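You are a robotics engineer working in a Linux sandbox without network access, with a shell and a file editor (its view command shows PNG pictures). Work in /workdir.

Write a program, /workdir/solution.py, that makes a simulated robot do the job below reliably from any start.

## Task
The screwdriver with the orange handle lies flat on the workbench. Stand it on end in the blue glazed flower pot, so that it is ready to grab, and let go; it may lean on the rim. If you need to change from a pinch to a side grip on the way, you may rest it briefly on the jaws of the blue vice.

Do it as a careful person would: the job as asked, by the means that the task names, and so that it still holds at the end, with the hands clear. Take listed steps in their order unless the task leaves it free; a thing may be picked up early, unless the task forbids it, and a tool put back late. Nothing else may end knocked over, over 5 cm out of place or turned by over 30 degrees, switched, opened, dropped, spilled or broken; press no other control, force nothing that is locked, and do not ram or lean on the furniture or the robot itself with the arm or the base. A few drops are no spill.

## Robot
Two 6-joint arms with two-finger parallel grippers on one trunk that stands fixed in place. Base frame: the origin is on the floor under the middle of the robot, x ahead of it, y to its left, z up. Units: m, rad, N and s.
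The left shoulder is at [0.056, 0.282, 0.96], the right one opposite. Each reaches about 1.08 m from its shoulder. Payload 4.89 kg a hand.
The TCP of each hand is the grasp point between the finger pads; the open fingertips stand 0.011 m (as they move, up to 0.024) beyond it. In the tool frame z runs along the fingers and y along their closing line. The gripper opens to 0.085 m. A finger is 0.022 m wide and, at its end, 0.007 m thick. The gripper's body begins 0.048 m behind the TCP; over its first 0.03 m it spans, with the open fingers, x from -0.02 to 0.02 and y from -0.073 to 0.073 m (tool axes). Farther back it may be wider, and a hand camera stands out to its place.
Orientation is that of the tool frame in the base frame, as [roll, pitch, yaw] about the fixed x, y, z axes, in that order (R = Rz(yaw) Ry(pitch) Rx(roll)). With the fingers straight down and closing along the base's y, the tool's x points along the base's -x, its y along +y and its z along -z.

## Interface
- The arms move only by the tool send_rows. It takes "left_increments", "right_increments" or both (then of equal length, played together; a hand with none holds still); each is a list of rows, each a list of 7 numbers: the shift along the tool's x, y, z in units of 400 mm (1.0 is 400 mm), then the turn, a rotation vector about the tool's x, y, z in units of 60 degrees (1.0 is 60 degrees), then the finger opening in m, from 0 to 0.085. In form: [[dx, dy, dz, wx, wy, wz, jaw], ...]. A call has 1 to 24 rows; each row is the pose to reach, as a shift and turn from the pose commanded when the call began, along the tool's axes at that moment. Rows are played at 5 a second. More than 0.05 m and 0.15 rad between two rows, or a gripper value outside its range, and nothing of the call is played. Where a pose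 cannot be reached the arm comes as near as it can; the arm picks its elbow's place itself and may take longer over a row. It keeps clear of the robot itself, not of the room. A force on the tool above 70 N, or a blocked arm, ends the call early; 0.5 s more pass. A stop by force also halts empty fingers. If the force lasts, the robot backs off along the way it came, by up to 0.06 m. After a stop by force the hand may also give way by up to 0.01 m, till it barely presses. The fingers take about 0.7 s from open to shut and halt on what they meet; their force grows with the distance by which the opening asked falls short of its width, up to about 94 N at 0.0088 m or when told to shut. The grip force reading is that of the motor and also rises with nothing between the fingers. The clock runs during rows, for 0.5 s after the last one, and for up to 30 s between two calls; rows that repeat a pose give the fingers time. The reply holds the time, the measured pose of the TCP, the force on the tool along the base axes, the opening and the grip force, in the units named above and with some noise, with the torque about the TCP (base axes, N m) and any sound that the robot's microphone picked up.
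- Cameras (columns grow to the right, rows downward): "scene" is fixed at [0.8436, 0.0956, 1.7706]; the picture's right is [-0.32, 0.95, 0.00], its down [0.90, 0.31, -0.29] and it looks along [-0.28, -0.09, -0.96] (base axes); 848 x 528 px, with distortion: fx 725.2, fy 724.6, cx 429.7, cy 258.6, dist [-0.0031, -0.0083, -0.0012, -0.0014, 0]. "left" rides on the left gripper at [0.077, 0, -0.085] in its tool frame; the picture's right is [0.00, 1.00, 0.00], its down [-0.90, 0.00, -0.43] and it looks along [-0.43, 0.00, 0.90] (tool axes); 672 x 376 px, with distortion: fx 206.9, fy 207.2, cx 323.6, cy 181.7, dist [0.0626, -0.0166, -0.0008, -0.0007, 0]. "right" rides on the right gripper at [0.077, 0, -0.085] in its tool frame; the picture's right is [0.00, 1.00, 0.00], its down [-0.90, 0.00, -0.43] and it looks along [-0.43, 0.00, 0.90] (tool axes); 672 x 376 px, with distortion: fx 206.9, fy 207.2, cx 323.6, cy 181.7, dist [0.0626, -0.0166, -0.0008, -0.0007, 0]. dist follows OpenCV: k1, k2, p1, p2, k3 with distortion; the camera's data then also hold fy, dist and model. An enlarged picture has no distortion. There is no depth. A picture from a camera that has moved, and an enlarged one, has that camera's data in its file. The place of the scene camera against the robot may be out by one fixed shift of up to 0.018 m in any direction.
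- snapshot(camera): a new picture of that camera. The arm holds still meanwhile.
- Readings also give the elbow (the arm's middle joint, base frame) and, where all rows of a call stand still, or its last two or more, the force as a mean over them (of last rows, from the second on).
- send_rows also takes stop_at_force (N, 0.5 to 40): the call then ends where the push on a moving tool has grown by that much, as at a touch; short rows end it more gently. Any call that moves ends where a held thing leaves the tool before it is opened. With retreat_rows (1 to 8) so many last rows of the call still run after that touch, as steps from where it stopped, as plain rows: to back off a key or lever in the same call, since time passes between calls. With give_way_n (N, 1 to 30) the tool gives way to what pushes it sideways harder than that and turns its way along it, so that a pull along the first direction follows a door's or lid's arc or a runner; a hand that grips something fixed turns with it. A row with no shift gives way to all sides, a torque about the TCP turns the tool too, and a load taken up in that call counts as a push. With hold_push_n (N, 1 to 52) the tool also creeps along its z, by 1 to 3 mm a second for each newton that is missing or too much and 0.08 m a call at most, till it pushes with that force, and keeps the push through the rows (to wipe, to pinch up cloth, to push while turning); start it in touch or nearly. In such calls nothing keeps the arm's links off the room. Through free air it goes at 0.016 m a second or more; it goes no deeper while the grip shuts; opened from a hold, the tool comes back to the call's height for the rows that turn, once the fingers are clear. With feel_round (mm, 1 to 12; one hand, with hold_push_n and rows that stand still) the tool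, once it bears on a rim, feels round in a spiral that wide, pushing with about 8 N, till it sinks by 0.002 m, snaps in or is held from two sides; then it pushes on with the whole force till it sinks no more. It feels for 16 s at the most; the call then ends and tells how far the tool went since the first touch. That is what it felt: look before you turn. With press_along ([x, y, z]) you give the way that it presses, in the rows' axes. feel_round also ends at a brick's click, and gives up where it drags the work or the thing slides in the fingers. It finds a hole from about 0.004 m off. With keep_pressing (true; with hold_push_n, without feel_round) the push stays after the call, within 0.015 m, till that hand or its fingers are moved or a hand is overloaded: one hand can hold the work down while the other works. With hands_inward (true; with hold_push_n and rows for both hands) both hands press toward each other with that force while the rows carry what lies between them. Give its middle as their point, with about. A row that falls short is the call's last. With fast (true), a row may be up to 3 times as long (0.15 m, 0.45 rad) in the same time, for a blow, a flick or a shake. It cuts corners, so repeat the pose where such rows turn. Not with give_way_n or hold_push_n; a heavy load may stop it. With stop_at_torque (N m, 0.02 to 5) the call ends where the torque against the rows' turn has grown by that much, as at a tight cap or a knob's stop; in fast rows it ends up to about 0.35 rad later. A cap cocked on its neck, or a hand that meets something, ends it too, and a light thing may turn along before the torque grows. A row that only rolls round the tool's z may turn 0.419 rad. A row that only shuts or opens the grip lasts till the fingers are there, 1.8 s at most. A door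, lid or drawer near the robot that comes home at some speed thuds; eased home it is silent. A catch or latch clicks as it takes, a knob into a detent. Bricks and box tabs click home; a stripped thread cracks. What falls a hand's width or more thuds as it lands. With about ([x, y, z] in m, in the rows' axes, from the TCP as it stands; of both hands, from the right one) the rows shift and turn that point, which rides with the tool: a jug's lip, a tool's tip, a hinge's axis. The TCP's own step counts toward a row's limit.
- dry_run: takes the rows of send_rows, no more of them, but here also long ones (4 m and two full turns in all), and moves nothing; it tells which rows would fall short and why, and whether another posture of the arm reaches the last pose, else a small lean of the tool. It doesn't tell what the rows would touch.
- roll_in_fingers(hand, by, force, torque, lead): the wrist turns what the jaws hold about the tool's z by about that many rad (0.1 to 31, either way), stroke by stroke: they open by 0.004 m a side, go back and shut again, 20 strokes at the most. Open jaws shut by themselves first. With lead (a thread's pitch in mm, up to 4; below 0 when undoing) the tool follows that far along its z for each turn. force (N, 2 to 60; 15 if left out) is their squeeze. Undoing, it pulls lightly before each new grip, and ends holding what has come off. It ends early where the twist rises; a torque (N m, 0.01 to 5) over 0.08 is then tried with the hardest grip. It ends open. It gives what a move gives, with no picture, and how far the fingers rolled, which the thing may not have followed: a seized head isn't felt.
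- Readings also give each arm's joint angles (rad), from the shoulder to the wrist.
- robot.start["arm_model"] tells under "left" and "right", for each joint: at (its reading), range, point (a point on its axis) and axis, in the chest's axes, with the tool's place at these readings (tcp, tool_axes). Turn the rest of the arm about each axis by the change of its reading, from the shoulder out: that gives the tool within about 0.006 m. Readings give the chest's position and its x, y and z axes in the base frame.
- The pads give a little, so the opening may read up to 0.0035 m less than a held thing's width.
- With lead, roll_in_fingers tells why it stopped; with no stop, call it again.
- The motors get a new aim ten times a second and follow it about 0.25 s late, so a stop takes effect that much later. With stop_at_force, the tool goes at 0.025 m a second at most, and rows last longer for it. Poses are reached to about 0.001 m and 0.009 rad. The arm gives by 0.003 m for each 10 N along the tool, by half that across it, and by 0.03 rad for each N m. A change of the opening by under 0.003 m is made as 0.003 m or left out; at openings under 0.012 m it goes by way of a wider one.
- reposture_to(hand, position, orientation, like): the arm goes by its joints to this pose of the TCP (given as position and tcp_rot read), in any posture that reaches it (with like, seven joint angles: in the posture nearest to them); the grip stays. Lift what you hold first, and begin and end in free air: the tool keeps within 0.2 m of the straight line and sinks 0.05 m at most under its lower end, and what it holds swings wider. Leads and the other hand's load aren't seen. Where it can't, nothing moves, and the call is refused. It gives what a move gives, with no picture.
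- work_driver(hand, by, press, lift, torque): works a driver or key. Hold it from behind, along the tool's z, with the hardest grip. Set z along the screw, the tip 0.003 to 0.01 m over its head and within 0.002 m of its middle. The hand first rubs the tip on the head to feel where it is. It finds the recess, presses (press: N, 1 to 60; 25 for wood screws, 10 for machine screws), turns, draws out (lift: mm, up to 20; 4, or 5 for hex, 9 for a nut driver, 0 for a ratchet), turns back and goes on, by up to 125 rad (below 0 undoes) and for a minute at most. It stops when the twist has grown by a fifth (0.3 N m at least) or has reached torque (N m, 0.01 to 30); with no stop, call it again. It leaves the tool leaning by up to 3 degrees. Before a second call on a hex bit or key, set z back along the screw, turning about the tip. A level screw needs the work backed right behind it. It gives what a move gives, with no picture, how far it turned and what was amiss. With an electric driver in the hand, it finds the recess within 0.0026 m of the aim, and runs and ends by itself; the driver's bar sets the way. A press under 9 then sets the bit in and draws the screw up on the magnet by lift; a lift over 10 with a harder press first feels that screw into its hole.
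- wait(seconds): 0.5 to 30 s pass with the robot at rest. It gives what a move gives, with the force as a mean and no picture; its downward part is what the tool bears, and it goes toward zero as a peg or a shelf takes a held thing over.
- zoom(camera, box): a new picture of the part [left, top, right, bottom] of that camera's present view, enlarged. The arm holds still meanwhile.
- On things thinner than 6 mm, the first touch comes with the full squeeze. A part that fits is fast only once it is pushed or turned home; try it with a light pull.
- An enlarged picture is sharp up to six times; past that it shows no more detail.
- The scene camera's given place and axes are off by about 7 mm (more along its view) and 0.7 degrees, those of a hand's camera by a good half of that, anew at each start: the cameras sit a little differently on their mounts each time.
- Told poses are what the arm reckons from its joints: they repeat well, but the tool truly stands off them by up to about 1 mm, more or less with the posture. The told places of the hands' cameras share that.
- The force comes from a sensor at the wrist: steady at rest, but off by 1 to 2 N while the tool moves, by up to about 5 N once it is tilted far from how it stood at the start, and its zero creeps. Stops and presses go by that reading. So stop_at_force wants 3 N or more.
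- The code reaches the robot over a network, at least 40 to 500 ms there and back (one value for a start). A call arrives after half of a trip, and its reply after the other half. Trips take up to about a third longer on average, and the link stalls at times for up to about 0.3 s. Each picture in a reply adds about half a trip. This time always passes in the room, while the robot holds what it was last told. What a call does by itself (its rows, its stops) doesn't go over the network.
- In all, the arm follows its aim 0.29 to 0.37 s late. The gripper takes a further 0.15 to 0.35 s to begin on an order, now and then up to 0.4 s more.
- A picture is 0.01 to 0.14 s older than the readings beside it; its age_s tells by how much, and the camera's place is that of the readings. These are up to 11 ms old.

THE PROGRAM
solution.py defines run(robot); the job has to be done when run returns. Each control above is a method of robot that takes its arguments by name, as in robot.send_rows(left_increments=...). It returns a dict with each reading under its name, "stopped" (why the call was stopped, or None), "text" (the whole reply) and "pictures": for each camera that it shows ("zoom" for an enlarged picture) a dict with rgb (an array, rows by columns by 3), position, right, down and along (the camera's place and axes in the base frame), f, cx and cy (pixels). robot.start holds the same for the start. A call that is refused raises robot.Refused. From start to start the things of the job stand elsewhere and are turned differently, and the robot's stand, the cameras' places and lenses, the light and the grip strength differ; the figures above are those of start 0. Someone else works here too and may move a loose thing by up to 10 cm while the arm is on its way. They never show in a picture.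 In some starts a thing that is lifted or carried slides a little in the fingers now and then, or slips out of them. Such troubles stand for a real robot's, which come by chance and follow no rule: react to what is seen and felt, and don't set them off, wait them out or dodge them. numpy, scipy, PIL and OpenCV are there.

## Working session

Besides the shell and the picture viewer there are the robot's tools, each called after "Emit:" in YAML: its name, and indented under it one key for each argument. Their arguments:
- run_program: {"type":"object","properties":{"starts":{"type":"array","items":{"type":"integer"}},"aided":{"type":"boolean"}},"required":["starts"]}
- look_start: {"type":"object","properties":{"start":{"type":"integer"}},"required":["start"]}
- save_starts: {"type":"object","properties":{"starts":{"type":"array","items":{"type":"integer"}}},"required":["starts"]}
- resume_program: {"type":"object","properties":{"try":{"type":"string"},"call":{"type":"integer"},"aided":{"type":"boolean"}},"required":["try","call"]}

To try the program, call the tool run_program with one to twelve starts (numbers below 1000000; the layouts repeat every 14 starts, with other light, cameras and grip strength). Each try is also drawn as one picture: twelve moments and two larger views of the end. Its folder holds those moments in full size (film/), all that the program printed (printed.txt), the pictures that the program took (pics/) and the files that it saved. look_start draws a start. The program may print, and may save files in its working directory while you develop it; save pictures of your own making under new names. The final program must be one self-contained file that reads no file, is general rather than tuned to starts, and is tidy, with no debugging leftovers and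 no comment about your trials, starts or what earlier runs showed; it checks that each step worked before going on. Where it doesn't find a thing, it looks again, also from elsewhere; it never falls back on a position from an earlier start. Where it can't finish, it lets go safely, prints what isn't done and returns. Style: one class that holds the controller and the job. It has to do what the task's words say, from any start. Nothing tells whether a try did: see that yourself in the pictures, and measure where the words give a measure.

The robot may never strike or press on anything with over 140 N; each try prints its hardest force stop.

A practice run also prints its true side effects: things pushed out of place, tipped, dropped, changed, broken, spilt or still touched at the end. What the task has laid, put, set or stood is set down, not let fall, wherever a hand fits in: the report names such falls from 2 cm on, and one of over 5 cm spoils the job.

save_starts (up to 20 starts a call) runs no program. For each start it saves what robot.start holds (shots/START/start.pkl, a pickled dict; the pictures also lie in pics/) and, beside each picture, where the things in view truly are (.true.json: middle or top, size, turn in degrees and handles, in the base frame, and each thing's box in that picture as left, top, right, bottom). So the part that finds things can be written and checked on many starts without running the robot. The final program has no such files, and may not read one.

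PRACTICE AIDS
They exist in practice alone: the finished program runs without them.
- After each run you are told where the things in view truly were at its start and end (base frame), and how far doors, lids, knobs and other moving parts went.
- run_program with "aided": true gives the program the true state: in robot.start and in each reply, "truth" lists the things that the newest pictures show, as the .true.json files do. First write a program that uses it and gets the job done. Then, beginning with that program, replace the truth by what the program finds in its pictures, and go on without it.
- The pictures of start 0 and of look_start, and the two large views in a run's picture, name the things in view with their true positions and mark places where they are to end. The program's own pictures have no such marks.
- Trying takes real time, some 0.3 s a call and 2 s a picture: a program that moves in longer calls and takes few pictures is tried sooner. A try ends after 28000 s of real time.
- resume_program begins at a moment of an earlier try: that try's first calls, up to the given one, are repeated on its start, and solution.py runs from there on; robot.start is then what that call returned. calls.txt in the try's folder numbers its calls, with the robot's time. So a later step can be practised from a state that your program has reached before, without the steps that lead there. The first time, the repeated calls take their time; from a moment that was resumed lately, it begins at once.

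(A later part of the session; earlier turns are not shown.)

View /workdir/my/g.png

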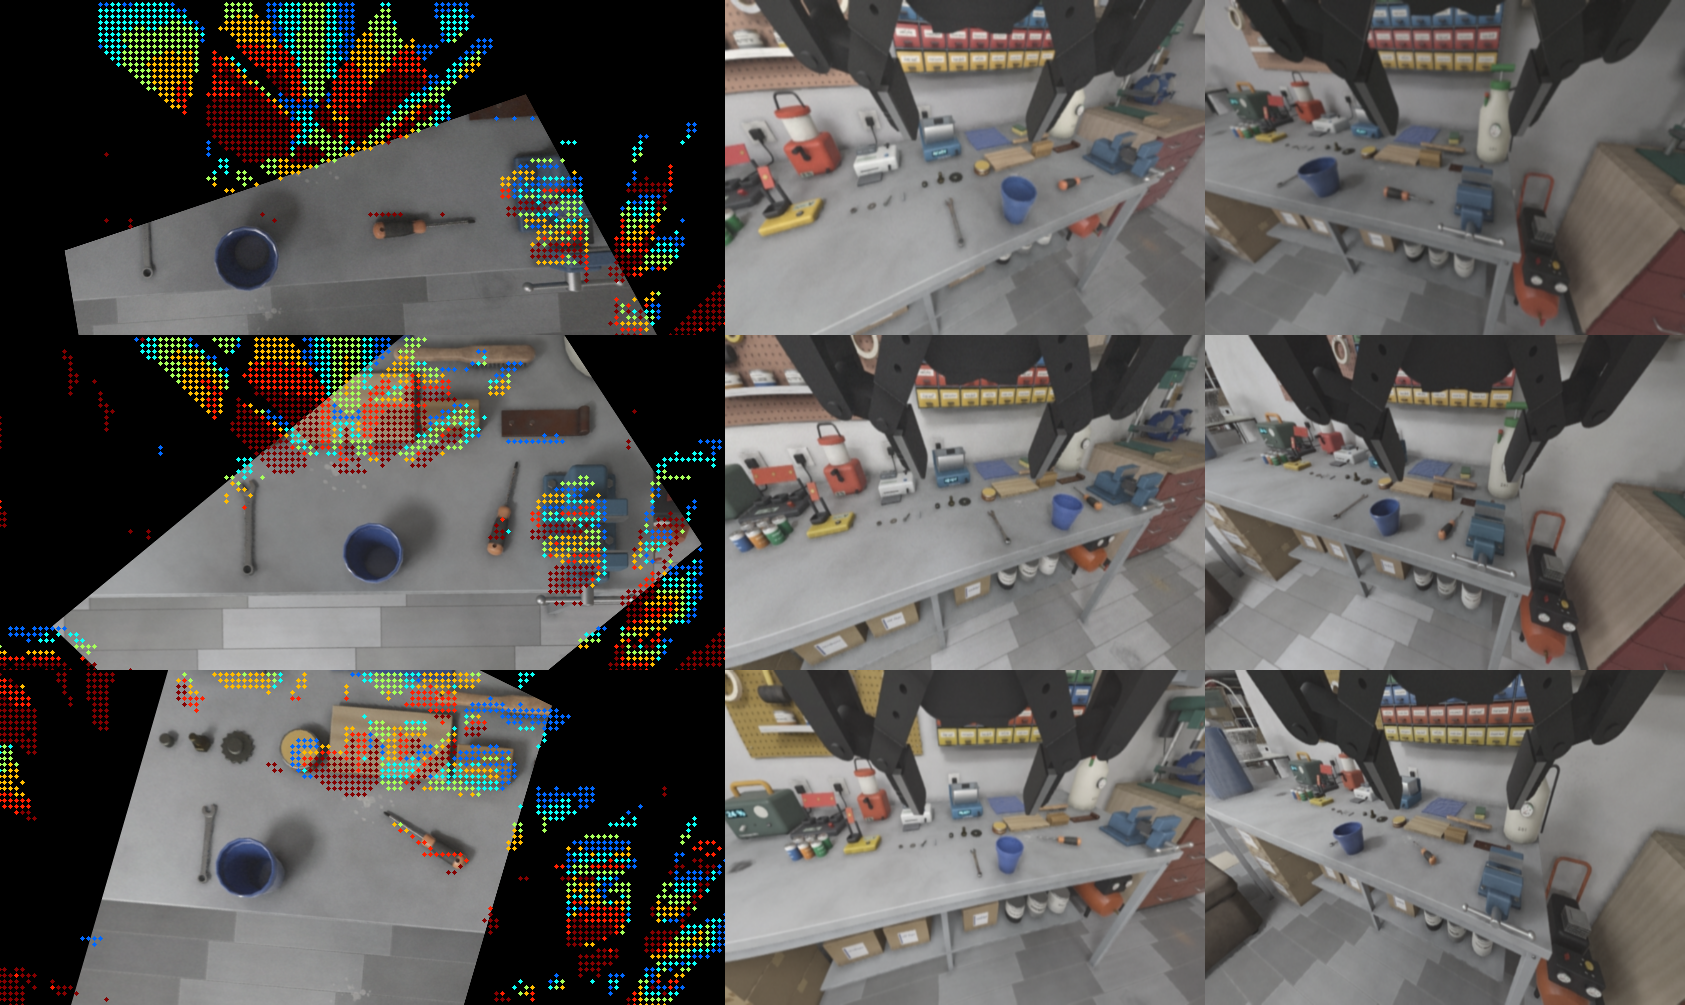

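```bash
cd /workdir && wc -l src/*.py && cat src/0_head.py src/1_arm.py src/2_motion.py
```

```text
  121 src/0_head.py
  108 src/1_arm.py
   73 src/2_motion.py
  243 src/3_vision.py
   90 src/4_plan.py
  167 src/5_job.py
  802 total
"""Stand the orange-handled screwdriver in the blue flower pot, handle up.

The handle is taken with a slanted grip, so that one hand can turn the screwdriver
upright.  It is set down the way it comes to rest: the tip at the edge of the pot's
floor and the handle on the opposite rim.

A screwdriver pose is [grip point (3), axis from tip to butt (3), length].
A pot pose is [middle of its foot (3), outer radius of its rim].
A tool pose is a pair (position, rotation matrix).
"""
from types import SimpleNamespace

import cv2
import numpy as np
from scipy.ndimage import gaussian_filter1d, map_coordinates, maximum_filter1d
from scipy.spatial import cKDTree
from scipy.spatial.transform import Rotation, Slerp

UP = np.array([0.0, 0.0, 1.0])
HANDS = ("left", "right")
SIDE = {"left": -1.0, "right": 1.0}

# Rough sizes and the area searched.  They only seed the fits, which measure them.
BENCH_SEED, LENGTH_SEED, RADIUS_SEED = 0.88, 0.197, 0.056
SEARCH_X, SEARCH_Y = (0.58, 1.25), (-0.75, 0.75)

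# The orange ends of the handle in parts of the screwdriver's length, as (distance from
# the tip, radius).  Each begins at its seam with the dark grip.
NECK = ((0.598, 0.06), (0.53, 0.066), (0.505, 0.063), (0.49, 0.056), (0.48, 0.04))
BUTT = ((0.885, 0.081), (0.945, 0.082), (0.965, 0.074), (0.985, 0.052), (0.998, 0.018))
GRIP_AT, GRIP_RADIUS, NECK_RADIUS, TIP_RADIUS = 0.78, 0.078, 0.063, 0.012

# The pot in parts of its rim's radius: (height, radius).
POT_OUTLINE = ((0.0, 0.68), (1.40, 0.99), (1.62, 0.99))
POT_HEIGHT, POT_MOUTH, POT_FLOOR, POT_FLOOR_RADIUS = 1.64, 0.89, 0.09, 0.60
RING = 32

# The gripper: openings, the lower corner of a shut finger's pad, and balls (x, y, z, radius)
# that cover the fingers and the rest of the hand, all in the tool frame.
JAW_WIDE, JAW_READY = 0.085, 0.058
PAD_CORNER = np.array([-0.011, 0.0, 0.023])
FINGER_BALLS = [(0.0, side * y, z, r) for side in (-1, 1) for y, z, r in
                ((0.031, 0.006, 0.012), (0.036, -0.022, 0.015), (0.044, -0.055, 0.021))]
HAND_BALLS = np.array(
    FINGER_BALLS + [(0.0, 0.0, z, 0.042) for z in (-0.115, -0.155, -0.195, -0.235, -0.27)]
    + [(x, side * 0.02, z, 0.022) for side in (-1, 1) for x, z in ((0.0, -0.08), (-0.036, -0.1))]
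    + [(0.079, 0.0, -0.097, 0.021)])
ARM_RADIUS = 0.046


def unit(v):
    return v / np.maximum(np.linalg.norm(v, axis=-1, keepdims=True), 1e-9)


def dot(a, b):
    return np.sum(a * b, axis=-1)


def ramp(x, zero, one):
    """0 at `zero`, 1 at `one`, linear between them and level outside."""
    return np.clip((x - zero) / (one - zero), 0.0, 1.0)


def level(azimuth):
    """Horizontal unit vectors with these azimuths."""
    return np.stack([np.cos(azimuth), np.sin(azimuth), np.zeros_like(azimuth)], axis=-1)


def compass(count):
    """So many horizontal unit vectors, evenly spread."""
    return level(np.arange(count) * 2 * np.pi / count)


def lattice(*axes):
    """Every combination of the given values, one to a row."""
    return np.stack(np.meshgrid(*axes, indexing="ij"), axis=-1).reshape(-1, len(axes))


def turn(axis, angle):
    return Rotation.from_rotvec(np.asarray(axis) * np.asarray(angle)[..., None]).as_matrix()


def rings(origin, axis, size, profile, reference):
    """Points on a body of revolution; `reference` is any direction across its axis."""
    across = unit(np.cross(axis, reference))
    circle = compass(RING) @ np.array([across, np.cross(axis, across), axis])
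    return np.concatenate([origin + size * (at * axis + r * circle) for at, r in profile])


def frame(first, second):
    """Axes as columns: x along `first`, z as near to `second` as it can be."""
    y = unit(np.cross(second, first))
    return np.stack(np.broadcast_arrays(first, y, np.cross(first, y)), axis=-1)


def drivers(grip, axis, length):
    """Screwdriver poses from grip points and axes."""
    grip, axis = np.broadcast_arrays(grip, axis)
    return np.concatenate([grip, axis, np.full(grip.shape[:-1] + (1,), length)], axis=-1)


def along(driver, part):
    """The point of a screwdriver's axis that lies `part` of its length from the tip."""
    return driver[..., :3] + (part - GRIP_AT) * driver[..., 6:] * driver[..., 3:6]


def to_base(tool, driver):
    """A screwdriver pose in the tool frame, given in the base frame."""
    position, rotation = tool
    return drivers(position + rotation @ driver[:3], rotation @ driver[3:6], driver[6])


def to_tool(tool, driver):
    position, rotation = tool
    return drivers((driver[:3] - position) @ rotation, driver[3:6] @ rotation, driver[6])


def shifted(tool, shift):
    return tool[0] + shift, tool[1]


class ScrewdriverJob:
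    """The controller and the job.  A step that fails raises RuntimeError with the reason."""

    def __init__(self, robot):
        self.robot = robot
        self.reading = robot.start
        self.arms = {hand: self.measure_arm(robot.start["arm_model"][hand]) for hand in HANDS}
        self.aim = {hand: self.tool(hand) for hand in HANDS}
        self.jaw = {hand: JAW_WIDE for hand in HANDS}
        self.cast = {}                      # each camera's colour cast
        self.orange_hue = (20.0, 14.0)      # middle and half width, in degrees
        self.scene_shift = np.zeros(3)      # correction of the scene camera's place
        self.bench = BENCH_SEED
        self.length = LENGTH_SEED
        self.pot = None
        self.driver = None                  # the screwdriver where it last lay
        self.held = None                    # the screwdriver in the tool frame, while held
        self.hand = None                    # the hand at work
        self.clutter = None                 # points on other things that stand on the bench

    # ------------------------------------------------------------------ arm geometry

    def measure_arm(self, model):
        point, axis = np.array(model["point"]), np.array(model["axis"])
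        return SimpleNamespace(
            shoulder=point[0] + self.robot.start["chest position"],
            upper=np.linalg.norm(np.cross(point[3] - point[1], axis[1])),
            fore=np.linalg.norm(np.cross(point[4] - point[3], axis[1])),
            inset=abs((point[5] - point[0]) @ axis[1]),
            wrist=abs((point[6] - point[5]) @ axis[5]),
            hand=abs((model["tcp"] - point[5]) @ axis[6]),
            limits=np.delete(model["range"], 2, axis=0))

    def joints(self, hand, tool):
        """The six joint angles for tool poses, elbow up; the elbow is 0 beyond reach."""
        arm, side = self.arms[hand], SIDE[hand]
        position, rotation = tool
        x, y, z = np.moveaxis(rotation, -1, 0)
        wrist = position - arm.hand * z - arm.shoulder
        out = np.maximum(np.hypot(wrist[..., 0], wrist[..., 1]), arm.inset)
        heading = np.arctan2(wrist[..., 1], wrist[..., 0]) - np.arcsin(side * arm.inset / out)
        ahead, aside = level(heading), level(heading + np.pi / 2)
        link = unit(np.cross(z, aside))
        end = wrist - arm.wrist * link
        run, rise = dot(end, ahead), end[..., 2]
        elbow = np.arccos(np.clip((run ** 2 + rise ** 2 - arm.upper ** 2 - arm.fore ** 2)
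                                  / (2 * arm.upper * arm.fore), -1, 1))
        lift = np.arctan2(run, rise) - np.arctan2(arm.fore * np.sin(elbow),
                                                  arm.upper + arm.fore * np.cos(elbow))
        return np.stack([side * heading, lift, elbow,
                         lift + elbow + np.arctan2(link[..., 2], dot(link, ahead)),
                         np.arccos(np.clip(side * dot(z, aside), -1, 1)),
                         side * np.arctan2(dot(y, link), -dot(x, link))], axis=-1)

    def links(self, hand, angles):
        """For joint angles: the tool pose, and the arm's corners from elbow to wrist."""
        arm, side = self.arms[hand], SIDE[hand]
        ahead, aside = level(side * angles[..., 0]), level(side * angles[..., 0] + np.pi / 2)
        lift, bend, pitch, swing, roll = np.moveaxis(angles[..., 1:, None], -2, 0)
        elbow = arm.shoulder + arm.upper * (np.sin(lift) * ahead + np.cos(lift) * UP)
        end = elbow + arm.fore * (np.sin(lift + bend) * ahead + np.cos(lift + bend) * UP)
        link = np.cos(pitch - lift - bend) * ahead + np.sin(pitch - lift - bend) * UP
        corner = end + side * arm.inset * aside
        wrist = corner + arm.wrist * link
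        z = side * np.cos(swing) * aside + np.sin(swing) * np.cross(aside, link)
        x = np.sin(side * roll) * np.cross(link, z) - np.cos(roll) * link
        return (wrist + arm.hand * z, frame(x, z)), np.stack([elbow, end, corner, wrist], axis=-2)

    def balls(self, hand, tool):
        """Middles and radii of balls that cover hand and forearm at these tool poses."""
        position, rotation = tool
        corners = self.links(hand, self.joints(hand, tool))[1]
        middles = [position[..., None, :] + HAND_BALLS[:, :3] @ np.swapaxes(rotation, -1, -2)]
        for k, parts in enumerate((np.linspace(0.3, 1, 6), np.linspace(-0.12, 1, 4), (-0.15, 0.5))):
            start, end = corners[..., k:k + 1, :], corners[..., k + 1:k + 2, :]
            middles.append(start + np.array(parts)[:, None] * (end - start))
        middles = np.concatenate(middles, axis=-2)
        radii = np.full(middles.shape[-2], ARM_RADIUS)
        radii[:len(HAND_BALLS)] = HAND_BALLS[:, 3]
        return middles, radii

    def distance_to_things(self, points):
        """How far points are from the pot and from the other things on the bench."""
        distance = np.full(points.shape[:-1], 0.2)
        if self.clutter is not None:
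            distance = np.minimum(distance, self.clutter.query(points, distance_upper_bound=0.12)[0])
        if self.pot is not None:
            height = (points[..., 2] - self.pot[2]) / self.pot[3]
            radius = self.pot[3] * np.interp(height, *np.transpose(POT_OUTLINE))
            out = np.linalg.norm(points[..., :2] - self.pot[:2], axis=-1) - radius
            over = (height - POT_HEIGHT) * self.pot[3]
            distance = np.minimum(distance, np.where((out > 0) & (over > 0), np.hypot(out, over),
                                                     np.maximum(out, over)))
        return distance

    def clearance(self, hand, tool):
        """The least room around hand and forearm; only the fingers may go down to the bench."""
        middles, radii = self.balls(hand, tool)
        height = middles[..., 2] - self.bench - np.where(radii == ARM_RADIUS, 0.06, 0.0)
        height[..., :len(FINGER_BALLS)] = np.inf
        return (np.minimum(height, self.distance_to_things(middles)) - radii).min(-1)

    def lookout(self, hand):
        """The tool pose at which a hand waits, out of the way and with the bench in view."""
        inward = level(np.array(0.3 * SIDE[hand]))
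        return (self.arms[hand].shoulder + [0.46, 0.0, 0.29],
                frame(-inward, -UP) @ turn([0, 1, 0], -0.55))

    # ------------------------------------------------------------------ motion

    def tool(self, hand):
        return (np.array(self.reading[f"{hand}_position"]),
                Rotation.from_euler("xyz", self.reading[f"{hand}_tcp_rot"]).as_matrix())

    def play(self, hand, tools, jaws=None, **options):
        """Send a row for each tool pose.  Gives why the robot stopped early, or None."""
        steps = list(zip(tools, [self.jaw[hand]] * len(tools) if jaws is None else jaws))
        for first in range(0, len(steps), 24):
            batch = steps[first:first + 24]
            origin, axes = self.aim[hand]
            rows = [np.concatenate([(position - origin) @ axes / 0.4,
                                    Rotation.from_matrix(axes.T @ rotation).as_rotvec() * 3 / np.pi,
                                    [jaw]]).tolist() for (position, rotation), jaw in batch]
            self.reading = self.robot.send_rows(**{f"{hand}_increments": rows}, **options)
            goal, self.jaw[hand] = batch[-1]
            stopped = self.reading["stopped"]
            self.aim[hand] = goal if self.is_at(hand, goal, 0.003) and not stopped else self.tool(hand)
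            if self.held is not None and self.reading[f"{self.hand}_grip_width"] < 0.003:
                self.held = None
                raise RuntimeError("the screwdriver slipped out of the fingers")
            if stopped:
                return stopped
        return None

    def is_at(self, hand, tool, within):
        position, rotation = self.tool(hand)
        return max(np.linalg.norm(position - tool[0]),
                   0.2 * Rotation.from_matrix(rotation.T @ tool[1]).magnitude()) < within

    def spaced(self, hand, tools, step):
        """Poses at most `step` apart that lead from the present aim through the given ones."""
        positions = np.array([tool[0] for tool in [self.aim[hand], *tools]])
        turns = Rotation.from_matrix([tool[1] for tool in [self.aim[hand], *tools]])
        rows = np.maximum(np.linalg.norm(np.diff(positions, axis=0), axis=1) / step,
                          (turns[:-1].inv() * turns[1:]).magnitude() / min(0.14, 6 * step))
        rows = np.concatenate([[0.0], np.cumsum(rows + 1e-6)])
        wanted = np.linspace(0, rows[-1], int(np.ceil(rows[-1])) + 1)[1:]
        return list(zip(np.transpose([np.interp(wanted, rows, p) for p in positions.T]),
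                        Slerp(rows, turns)(wanted).as_matrix()))

    def move(self, hand, *tools, step=0.04):
        """Go through free air along straight lines, and come to rest."""
        path = self.spaced(hand, tools, step)
        stopped = self.play(hand, path + path[-1:])
        if stopped or not self.is_at(hand, tools[-1], 0.012):
            raise RuntimeError(f"the {hand} hand did not arrive ({stopped or 'it fell short'})")

    def travel(self, hand, goal):
        """Go to a pose within the joints' ranges, rising over what is in the way."""
        if self.is_at(hand, goal, 0.002):
            return
        angles = np.linspace(self.joints(hand, self.aim[hand]), self.joints(hand, goal), 40)
        positions, rotations = self.links(hand, angles)[0]
        lifts = np.arange(0.0, 0.25, 0.01)
        tools = positions[:, None] + lifts[:, None] * UP, rotations[:, None]
        room = np.minimum(self.clearance(hand, tools), tools[0][..., 2] - self.bench - 0.07)
        if self.held is not None and hand == self.hand:
            load = along(to_base(tools, self.held)[..., None, :], np.linspace(0, 1, 6)[:, None])
            room = np.minimum(room, np.minimum(self.distance_to_things(load),
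                                               load[..., 2] - self.bench - 0.03).min(-1))
        lift = maximum_filter1d(lifts[np.argmax(np.minimum(room, 0.02), axis=1)], 5)
        self.move(hand, *zip(positions + lift[:, None] * UP, rotations), goal)

    def set_jaw(self, hand, opening, rows=1):
        jaws = np.linspace(self.reading[f"{hand}_grip_width"], opening, rows + 1)[1:]
        self.play(hand, [self.aim[hand]] * rows, np.clip(jaws, 0.0, JAW_WIDE))

    def feel_to(self, hand, *tools, step, force):
        """Go slowly through these poses; tells whether the hand met something on the way."""
        return bool(self.play(hand, self.spaced(hand, tools, step), stop_at_force=force))
```

```bash
cd /workdir && cat src/3_vision.py src/4_plan.py
```

```text
    # ------------------------------------------------------------------ pictures

    def make_view(self, camera, picture):
        """A white-balanced picture with its camera's data and its colour maps."""
        rgb = cv2.GaussianBlur(picture["rgb"].astype(np.float32), (0, 0), 0.8) + 1.0
        if camera not in self.cast:
            pixels = rgb[::4, ::4].reshape(-1, 3)
            pixels = pixels[pixels.mean(1) > 0.7 * pixels.mean()]
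            tints = pixels / pixels.mean(1, keepdims=True)
            grey = np.median(tints, 0)
            for share in (70, 50):
                off = np.abs(tints - grey).max(1)
                grey = np.median(tints[off <= np.percentile(off, share)], 0)
            self.cast[camera] = grey
        rgb /= self.cast[camera]
        hue, sat, value = cv2.split(cv2.cvtColor(rgb, cv2.COLOR_RGB2HSV))
        lit = ramp(sat * value, 5, 11)
        middle, width = self.orange_hue
        off_orange = np.abs((hue - middle + 180) % 360 - 180)
        return SimpleNamespace(
            camera=camera, rgb=rgb, hue=hue, sat=sat, value=value,
            orange=lit * ramp(sat, 0.18, 0.32) * ramp(off_orange, width + 6, width),
            blue=lit * ramp(sat, 0.08, 0.24) * ramp(np.abs(hue - 224), 36, 24),
            position=np.array(picture["position"]) + (camera == "scene") * self.scene_shift,
            axes=np.array([picture["right"], picture["down"], picture["along"]]),
            focal=np.array([picture["f"], picture.get("fy", picture["f"])]),
            centre=np.array([picture["cx"], picture["cy"]]),
            dist=picture.get("dist", np.zeros(5)))

    def look(self, camera):
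        return self.make_view(camera, self.robot.snapshot(camera=camera)["pictures"][camera])

    @staticmethod
    def project(view, points):
        """Pixels of points; those behind or far beside the camera land off the picture."""
        local = (points - view.position) @ view.axes.T
        depth = np.maximum(local[..., 2], 1e-3)
        x, y = local[..., 0] / depth, local[..., 1] / depth
        k1, k2, p1, p2 = view.dist[:4]
        r2 = np.minimum(x * x + y * y, 4.0)
        near = r2 < 4.0
        gain = 1 + k1 * r2 + k2 * r2 * r2
        bent = np.stack([x * gain + near * (2 * p1 * x * y + p2 * (r2 + 2 * x * x)),
                         y * gain + near * (2 * p2 * x * y + p1 * (r2 + 2 * y * y))], axis=-1)
        return view.centre + view.focal * bent

    @staticmethod
    def in_picture(view, pixels, border=0.0):
        size = np.array(view.value.shape[::-1]) - 1
        return np.all((pixels >= border) & (pixels <= size - border), axis=-1)

    def sample(self, view, name, pixels):
        """One of the view's maps at these pixels; 0 off the picture."""
        seen = self.in_picture(view, pixels)
        index = np.rint(pixels * seen[..., None]).astype(int)
        return getattr(view, name)[index[..., 1], index[..., 0]] * seen

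    def outline(self, view, part, seam):
        """Index pairs of the points between which a convex part's visible outline runs.

        With `seam`, its first ring joins another part and shows only on the camera's side.
        """
        pixels = np.clip(self.project(view, part), -3000, 3000).astype(np.float32)
        hull = cv2.convexHull(pixels, returnPoints=False).ravel()
        pairs = np.stack([hull, np.roll(hull, -1)], axis=1)
        if not seam:
            return pairs
        ring = part[:RING]
        facing = np.flatnonzero(dot(unit(ring - ring.mean(0)), unit(view.position - ring)) > 0.4)
        return np.vstack([pairs[pairs.max(1) >= RING], np.stack([facing, (facing + 1) % RING], 1)])

    def find_edges(self, view, colour, part, reach):
        """Look across a part's outline for where its colour ends.

        Gives the weights that blend the part's points into points of the outline, the
        outline's normals there and the edges found along these normals.
        """
        pixels = self.project(view, part)
        first, second = self.outline(view, part, seam=colour == "orange").T
        sides = pixels[second] - pixels[first]
        ends = np.concatenate([[0.0], np.cumsum(np.linalg.norm(sides, axis=1) + 1e-9)])
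        count = int(np.clip(ends[-1] / 3, 16, 120))
        place = np.interp((np.arange(count) + 0.5) * ends[-1] / count, ends, np.arange(len(ends)))
        side = place.astype(int)
        blend = np.zeros((count, len(pixels)))
        blend[np.arange(count), first[side]] = 1 - place % 1
        blend[np.arange(count), second[side]] += place % 1
        points = blend @ pixels
        normals = unit(sides[side] @ np.array([[0.0, -1.0], [1.0, 0.0]]))
        normals *= np.sign(dot(normals, points - points.mean(0)))[:, None]

        size = min(ends[-1] / (2 * np.pi), 120.0)
        span = max(2.5, reach * size)
        lag = int(2 * np.clip(0.08 * size, 2, 6))
        steps = 0.5 * np.arange(-int(2 * span) - lag, int(2 * span) + lag + 1)
        lines = points[:, None] + steps[:, None] * normals[:, None]
        where = [lines[..., 1], lines[..., 0]]
        match = map_coordinates(getattr(view, colour), where, order=1)
        rgb = np.stack([map_coordinates(view.rgb[..., c], where, order=1) for c in range(3)])
        slope = gaussian_filter1d(rgb, 1.0, axis=2, order=1)
        slope = np.linalg.norm(slope - 0.6 * slope.mean(0), axis=0)[:, lag:-lag]
        drop = np.clip(match[:, :-2 * lag] - match[:, 2 * lag:], 0, 0.6)
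        steps = steps[lag:-lag]
        best = np.argmax(slope * drop * np.exp(-0.5 * (steps / span) ** 2), axis=1)
        peak = slope ** 4 * (np.abs(steps - steps[best, None]) <= 1.5) + 1e-12
        found = points + normals * (peak @ steps / peak.sum(1))[:, None]
        seen = self.in_picture(view, points, 2) & self.in_picture(view, found, lag / 2 + 2)
        good = seen & (drop[np.arange(count), best] > 0.3)
        return blend[good], normals[good], found[good]

    def fit(self, parts, colour, views, pose, spread):
        """Move a pose until the outlines of parts(pose) lie on the edges in the views.

        `spread` tells how far each of its numbers may be off.
        """
        spread = np.array(spread)
        change = np.zeros(len(pose))
        nudges = np.vstack([np.zeros(len(pose)), 1e-3 * np.eye(len(pose))])
        for reach in (0.5, 0.35, 0.25, 0.15, 0.1, 0.1):
            shapes = [parts(pose + (change + nudge) * spread) for nudge in nudges]
            misses = []
            for view in views:
                for part in zip(*shapes):
                    blend, normals, found = self.find_edges(view, colour, part[0], reach)
                    misses.append(dot(blend @ self.project(view, np.array(part)) - found, normals))
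            misses = np.hstack(misses)
            if misses.shape[1] < 10:
                break
            miss, slopes = misses[0], (misses[1:] - misses[0]).T / 1e-3
            step = np.zeros(len(pose))
            for _ in range(8):
                left = miss + slopes @ step
                weight = 0.25 / (max(0.7, 1.5 * np.median(np.abs(left))) ** 2 + left ** 2)
                step = -np.linalg.solve(slopes.T * weight @ slopes + np.eye(len(pose)),
                                        slopes.T * weight @ miss + change)
            change += step
        return pose + change * spread

    # ------------------------------------------------------------------ finding things

    def driver_scores(self, view, poses):
        """How well each pose matches orange neck, dark grip and orange butt: up to 1."""
        on = [(at, r * np.cos(a), r * np.sin(a))
              for at, r in ((0.51, 0.064), (0.57, 0.062), (0.91, 0.08), (0.96, 0.076),
                            (0.64, 0.068), (0.74, 0.078), (0.85, 0.078))
              for a in (-0.7, 0.0, 0.7)]
        beside = [(at, 0.0, s * r) for s in (-1, 1) for at, r in
                  ((0.43, 0.04), (0.51, 0.09), (0.57, 0.09), (0.93, 0.11), (1.035, 0.04))]
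        at, front, aside = np.array(on + beside).T[:, :, None]
        axis = poses[:, None, 3:6]
        across = unit(np.cross(axis, view.position - poses[:, None, :3]))
        pixels = self.project(view, along(poses[:, None], at) + poses[:, None, 6:] * (
            front * np.cross(across, axis) + aside * across))
        orange = self.sample(view, "orange", pixels)
        value = self.sample(view, "value", pixels[:, :21])
        shade = value[:, 12:] / (value[:, :12].mean(1, keepdims=True) + 1)
        grip = ramp(shade, 0.75, 0.5) * ramp(self.sample(view, "sat", pixels[:, 12:21]), 0.4, 0.25)
        return (orange[:, :6].mean(1) * orange[:, 6:12].mean(1) * grip.mean(1)
                * (1 - 0.8 * orange[:, 21:].mean(1)))

    def shaft_scores(self, view, poses):
        """How much of a thin line shows where each pose has its shaft: up to 1."""
        at = np.linspace(0.03, 0.42, 14)[:, None, None]
        aside = np.arange(-8, 9)[:, None] * 0.0015
        across = unit(np.cross(poses[:, 3:6], view.position - poses[:, :3]))
        points = along(poses[:, None, None], at) + aside * across[:, None, None]
        light = np.log(self.sample(view, "value", self.project(view, points)) + 5)
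        ridge = np.abs(light[..., 2:-2] - (light[..., :-4] + light[..., 4:]) / 2).max(-1)
        return ramp(np.percentile(ridge, 35, axis=1), 0.03, 0.09)

    @staticmethod
    def driver_parts(pose, reference):
        axis = unit(pose[3:6])
        tip = pose[:3] - GRIP_AT * pose[6] * axis
        return [rings(tip, axis, pose[6], profile, reference) for profile in (NECK, BUTT)]

    def fit_driver(self, views, pose, spread):
        reference = np.eye(3)[np.argmin(np.abs(pose[3:6]))]
        pose = self.fit(lambda p: self.driver_parts(p, reference), "orange", views, pose, spread)
        pose[3:6] = unit(pose[3:6])
        return pose

    def find_lying_driver(self, view, height):
        """The screwdriver lying level with its axis at about this height, or None."""
        necks = lattice(np.arange(*SEARCH_X, 0.004), np.arange(*SEARCH_Y, 0.004), [height])
        necks = necks[self.sample(view, "orange", self.project(view, necks)) > 0.5]
        axes = compass(90)
        poses = drivers(necks[:, None] + (GRIP_AT - 0.54) * self.length * axes, axes,
                        self.length).reshape(-1, 7)
        for part, wanted in ((0.72, False), (0.955, True)):
            orange = self.sample(view, "orange", self.project(view, along(poses, part)))
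            poses = poses[(orange > 0.4) == wanted]
        if not len(poses):
            return None
        scores = self.driver_scores(view, poses)
        best = np.argsort(-scores)[:80]
        scores = scores[best] * (0.4 + 0.6 * self.shaft_scores(view, poses[best]))
        if scores.max() < 0.25:
            return None
        pose = self.fit_driver([view], poses[best[np.argmax(scores)]],
                               (0.01, 0.01, 0.004, 0.1, 0.1, 1e-4, 0.008))
        return pose if self.driver_scores(view, pose[None])[0] > 0.3 else None

    @staticmethod
    def pot_parts(pose):
        return [rings(pose[:3], UP, pose[3], POT_OUTLINE, np.array([1.0, 0.0, 0.0]))]

    def pot_scores(self, view, poses):
        """How well each pose has blue just inside its outline and none outside: up to 1."""
        shape = self.pot_parts(np.array([0.0, 0.0, 0.0, 1.0]))[0][::2]
        pixels = self.project(view, poses[:, None, :3] + poses[:, None, 3:] * shape)
        farthest = np.argmax(pixels @ compass(20)[:, :2].T, axis=1)
        outline = np.take_along_axis(pixels, farthest[..., None], axis=1)
        middle = outline.mean(1, keepdims=True)
        inner, edge, outer = (middle + k * (outline - middle) for k in (0.76, 0.9, 1.14))
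        seen = self.in_picture(view, outer)
        inside = (self.sample(view, "blue", inner) + self.sample(view, "blue", edge)) / 2
        contrast = (inside - self.sample(view, "blue", outer)) * seen
        return contrast.sum(1) / np.maximum(seen.sum(1), 15)

    def find_pot(self, views, near=None, within=0.0):
        """The upright pot, within some distance of a pose or else anywhere; or None."""
        if near is None:
            poses = lattice(np.arange(*SEARCH_X, 0.008), np.arange(*SEARCH_Y, 0.008),
                            [self.bench], [RADIUS_SEED])
        else:
            offsets = np.arange(-within, within + 1e-6, 0.005)
            poses = near + lattice(offsets, offsets, [0.0], [0.0])
        mouth = 0.8 * compass(6) + POT_HEIGHT * UP
        mouths = poses[:, None, :3] + poses[:, None, 3:] * mouth
        poses = poses[np.max([self.sample(view, "blue", self.project(view, mouths)).mean(1)
                              for view in views], axis=0) > 0.4]
        if not len(poses):
            return None
        scores = np.array([self.pot_scores(view, poses) for view in views])
        best = np.argmax(scores.sum(0))
        views = [view for view, score in zip(views, scores[:, best]) if score > 0.4]
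        pose = self.fit(self.pot_parts, "blue", views, poses[best],
                        (0.02, 0.02, 0.006, 0.002)) if views else poses[best]
        needed = 0.76 if near is None else 0.6
        shown = any(self.pot_scores(view, pose[None])[0] > needed for view in views)
        return pose if shown else None

    def map_clutter(self, views):
        """Mark the space over the bench that is coloured in some view and bare in none."""
        points = lattice(np.arange(*SEARCH_X, 0.012), np.arange(*SEARCH_Y, 0.012),
                         self.bench + np.arange(0.03, 0.14, 0.02))
        coloured, bare = np.zeros((2, len(points)))
        for view in views:
            pixels = self.project(view, points)
            view.tinted = cv2.dilate(ramp(view.sat, 0.15, 0.3) * ramp(view.sat * view.value, 6, 14),
                                     np.ones((3, 3)))
            tinted = self.sample(view, "tinted", pixels) > 0.5
            coloured += tinted
            bare += ~tinted & (self.sample(view, "value", pixels) > 0.6 * np.median(view.value))
        own = along(self.driver, np.linspace(0.5, 1, 6)[:, None])
        keep = ((coloured >= 1) & (bare == 0) & (cKDTree(own).query(points)[0] > 0.04)
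                & (np.linalg.norm(points[:, :2] - self.pot[:2], axis=1) > self.pot[3] + 0.02))
        self.clutter = cKDTree(points[keep]) if keep.any() else None

    # ------------------------------------------------------------------ planning

    def strain(self, hand, tools, rise):
        """The cost of coming straight down to these tool poses; infinite where it can't be done."""
        other = HANDS[hand == "left"]
        idle = cKDTree(self.balls(other, self.lookout(other))[0])
        low, high = self.arms[hand].limits.T
        cost = 0.0
        for tool, least_bend in ((tools, 0.3), (shifted(tools, rise * UP), 0.16)):
            angles = self.joints(hand, tool)
            spare = np.minimum(angles - low, high - angles).min(-1)
            bend, swing = angles[..., 2], np.sin(angles[..., 4])
            room = np.minimum(self.clearance(hand, tool),
                              idle.query(self.balls(hand, tool)[0])[0].min(-1) - 0.12)
            possible = (spare > 0.05) & (bend > least_bend) & (swing > 0.45) & (room > 0.004)
            cost += np.where(possible, 0.5 * ramp(spare, 0.25, 0.05) + ramp(bend, 0.7, 0.2) ** 2
                             + ramp(swing, 0.8, 0.45) ** 2 + 4 * ramp(room, 0.04, 0.0) ** 2, np.inf)
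        return cost

    @staticmethod
    def grip_pose(driver, slant, skew):
        """The tool pose that takes the handle, with the fingers slanted toward the tip."""
        square = frame(-driver[3:6], -UP)
        rotation = square @ turn(UP, skew) @ turn([0, 1, 0], slant)
        depth = GRIP_RADIUS * driver[6] - 0.002
        corner = driver[:3] + square @ [PAD_CORNER[0] * ramp(slant, 0.7, 0.0), 0.0, depth]
        return corner - rotation @ PAD_CORNER, rotation

    def leaning_poses(self, azimuth, gap):
        """The screwdriver leaning in the pot toward these azimuths, `gap` off wall and rim."""
        radius, toward = self.pot[3], level(azimuth)
        back = POT_FLOOR_RADIUS * radius - TIP_RADIUS * self.length - gap
        run, rise = back + POT_MOUTH * radius - gap, (POT_HEIGHT - POT_FLOOR) * radius
        lean = np.arctan2(run, rise) - np.arcsin(NECK_RADIUS * self.length / np.hypot(run, rise))
        axis = np.cos(lean) * UP + np.sin(lean) * toward
        tip = self.pot[:3] + POT_FLOOR * radius * UP - back * toward
        return drivers(tip + GRIP_AT * self.length * axis, axis, self.length)

    @staticmethod
    def tool_for(driver, held, spin):
        """Tool poses that give the held screwdriver these poses; at spin 0 the hand is on top."""
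        rotation = frame(driver[..., 3:6], -UP) @ turn([1, 0, 0], spin) @ frame(held[3:6], UP).T
        return driver[..., :3] - rotation @ held[:3], rotation

    def plan_placing(self, hand, held):
        """The cost of the best way to set the screwdriver in the pot, its azimuth and spin."""
        azimuth, spin = np.radians(lattice(np.arange(0, 360, 15), np.arange(-120, 121, 20))).T
        tools = self.tool_for(self.leaning_poses(azimuth, 0.002), held, spin)
        cost = self.strain(hand, tools, 0.115) + 0.3 * spin ** 2
        best = np.argmin(cost)
        return cost[best], azimuth[best], spin[best]

    def grip_options(self, driver, hands=HANDS):
        """The possible grips on a screwdriver as (cost, hand, slant, skew), the best first."""
        slant, skew = np.radians(lattice(np.arange(0, 51, 10), [0, -5, 5, -10, 10])).T
        tools = tuple(map(np.array, zip(*(self.grip_pose(driver, *g) for g in zip(slant, skew)))))
        awkward = 3 * np.abs(slant - np.radians(42)) + 12 * np.abs(skew)
        return sorted(option for hand in hands
                      for option in zip(self.strain(hand, tools, 0.12) + awkward,
                                        [hand] * len(slant), slant, skew)
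                      if np.isfinite(option[0]))

    def plan_grip(self, driver, hands=HANDS):
        """The best (cost, hand, slant, skew) with which one hand does the whole job, or None."""
        best = None
        for cost, hand, slant, skew in self.grip_options(driver, hands):
            if best and cost >= best[0]:
                break
            cost += self.plan_placing(hand, to_tool(self.grip_pose(driver, slant, 0.0), driver))[0]
            if cost < (best[0] if best else np.inf):
                best = cost, hand, slant, skew
        return best
```

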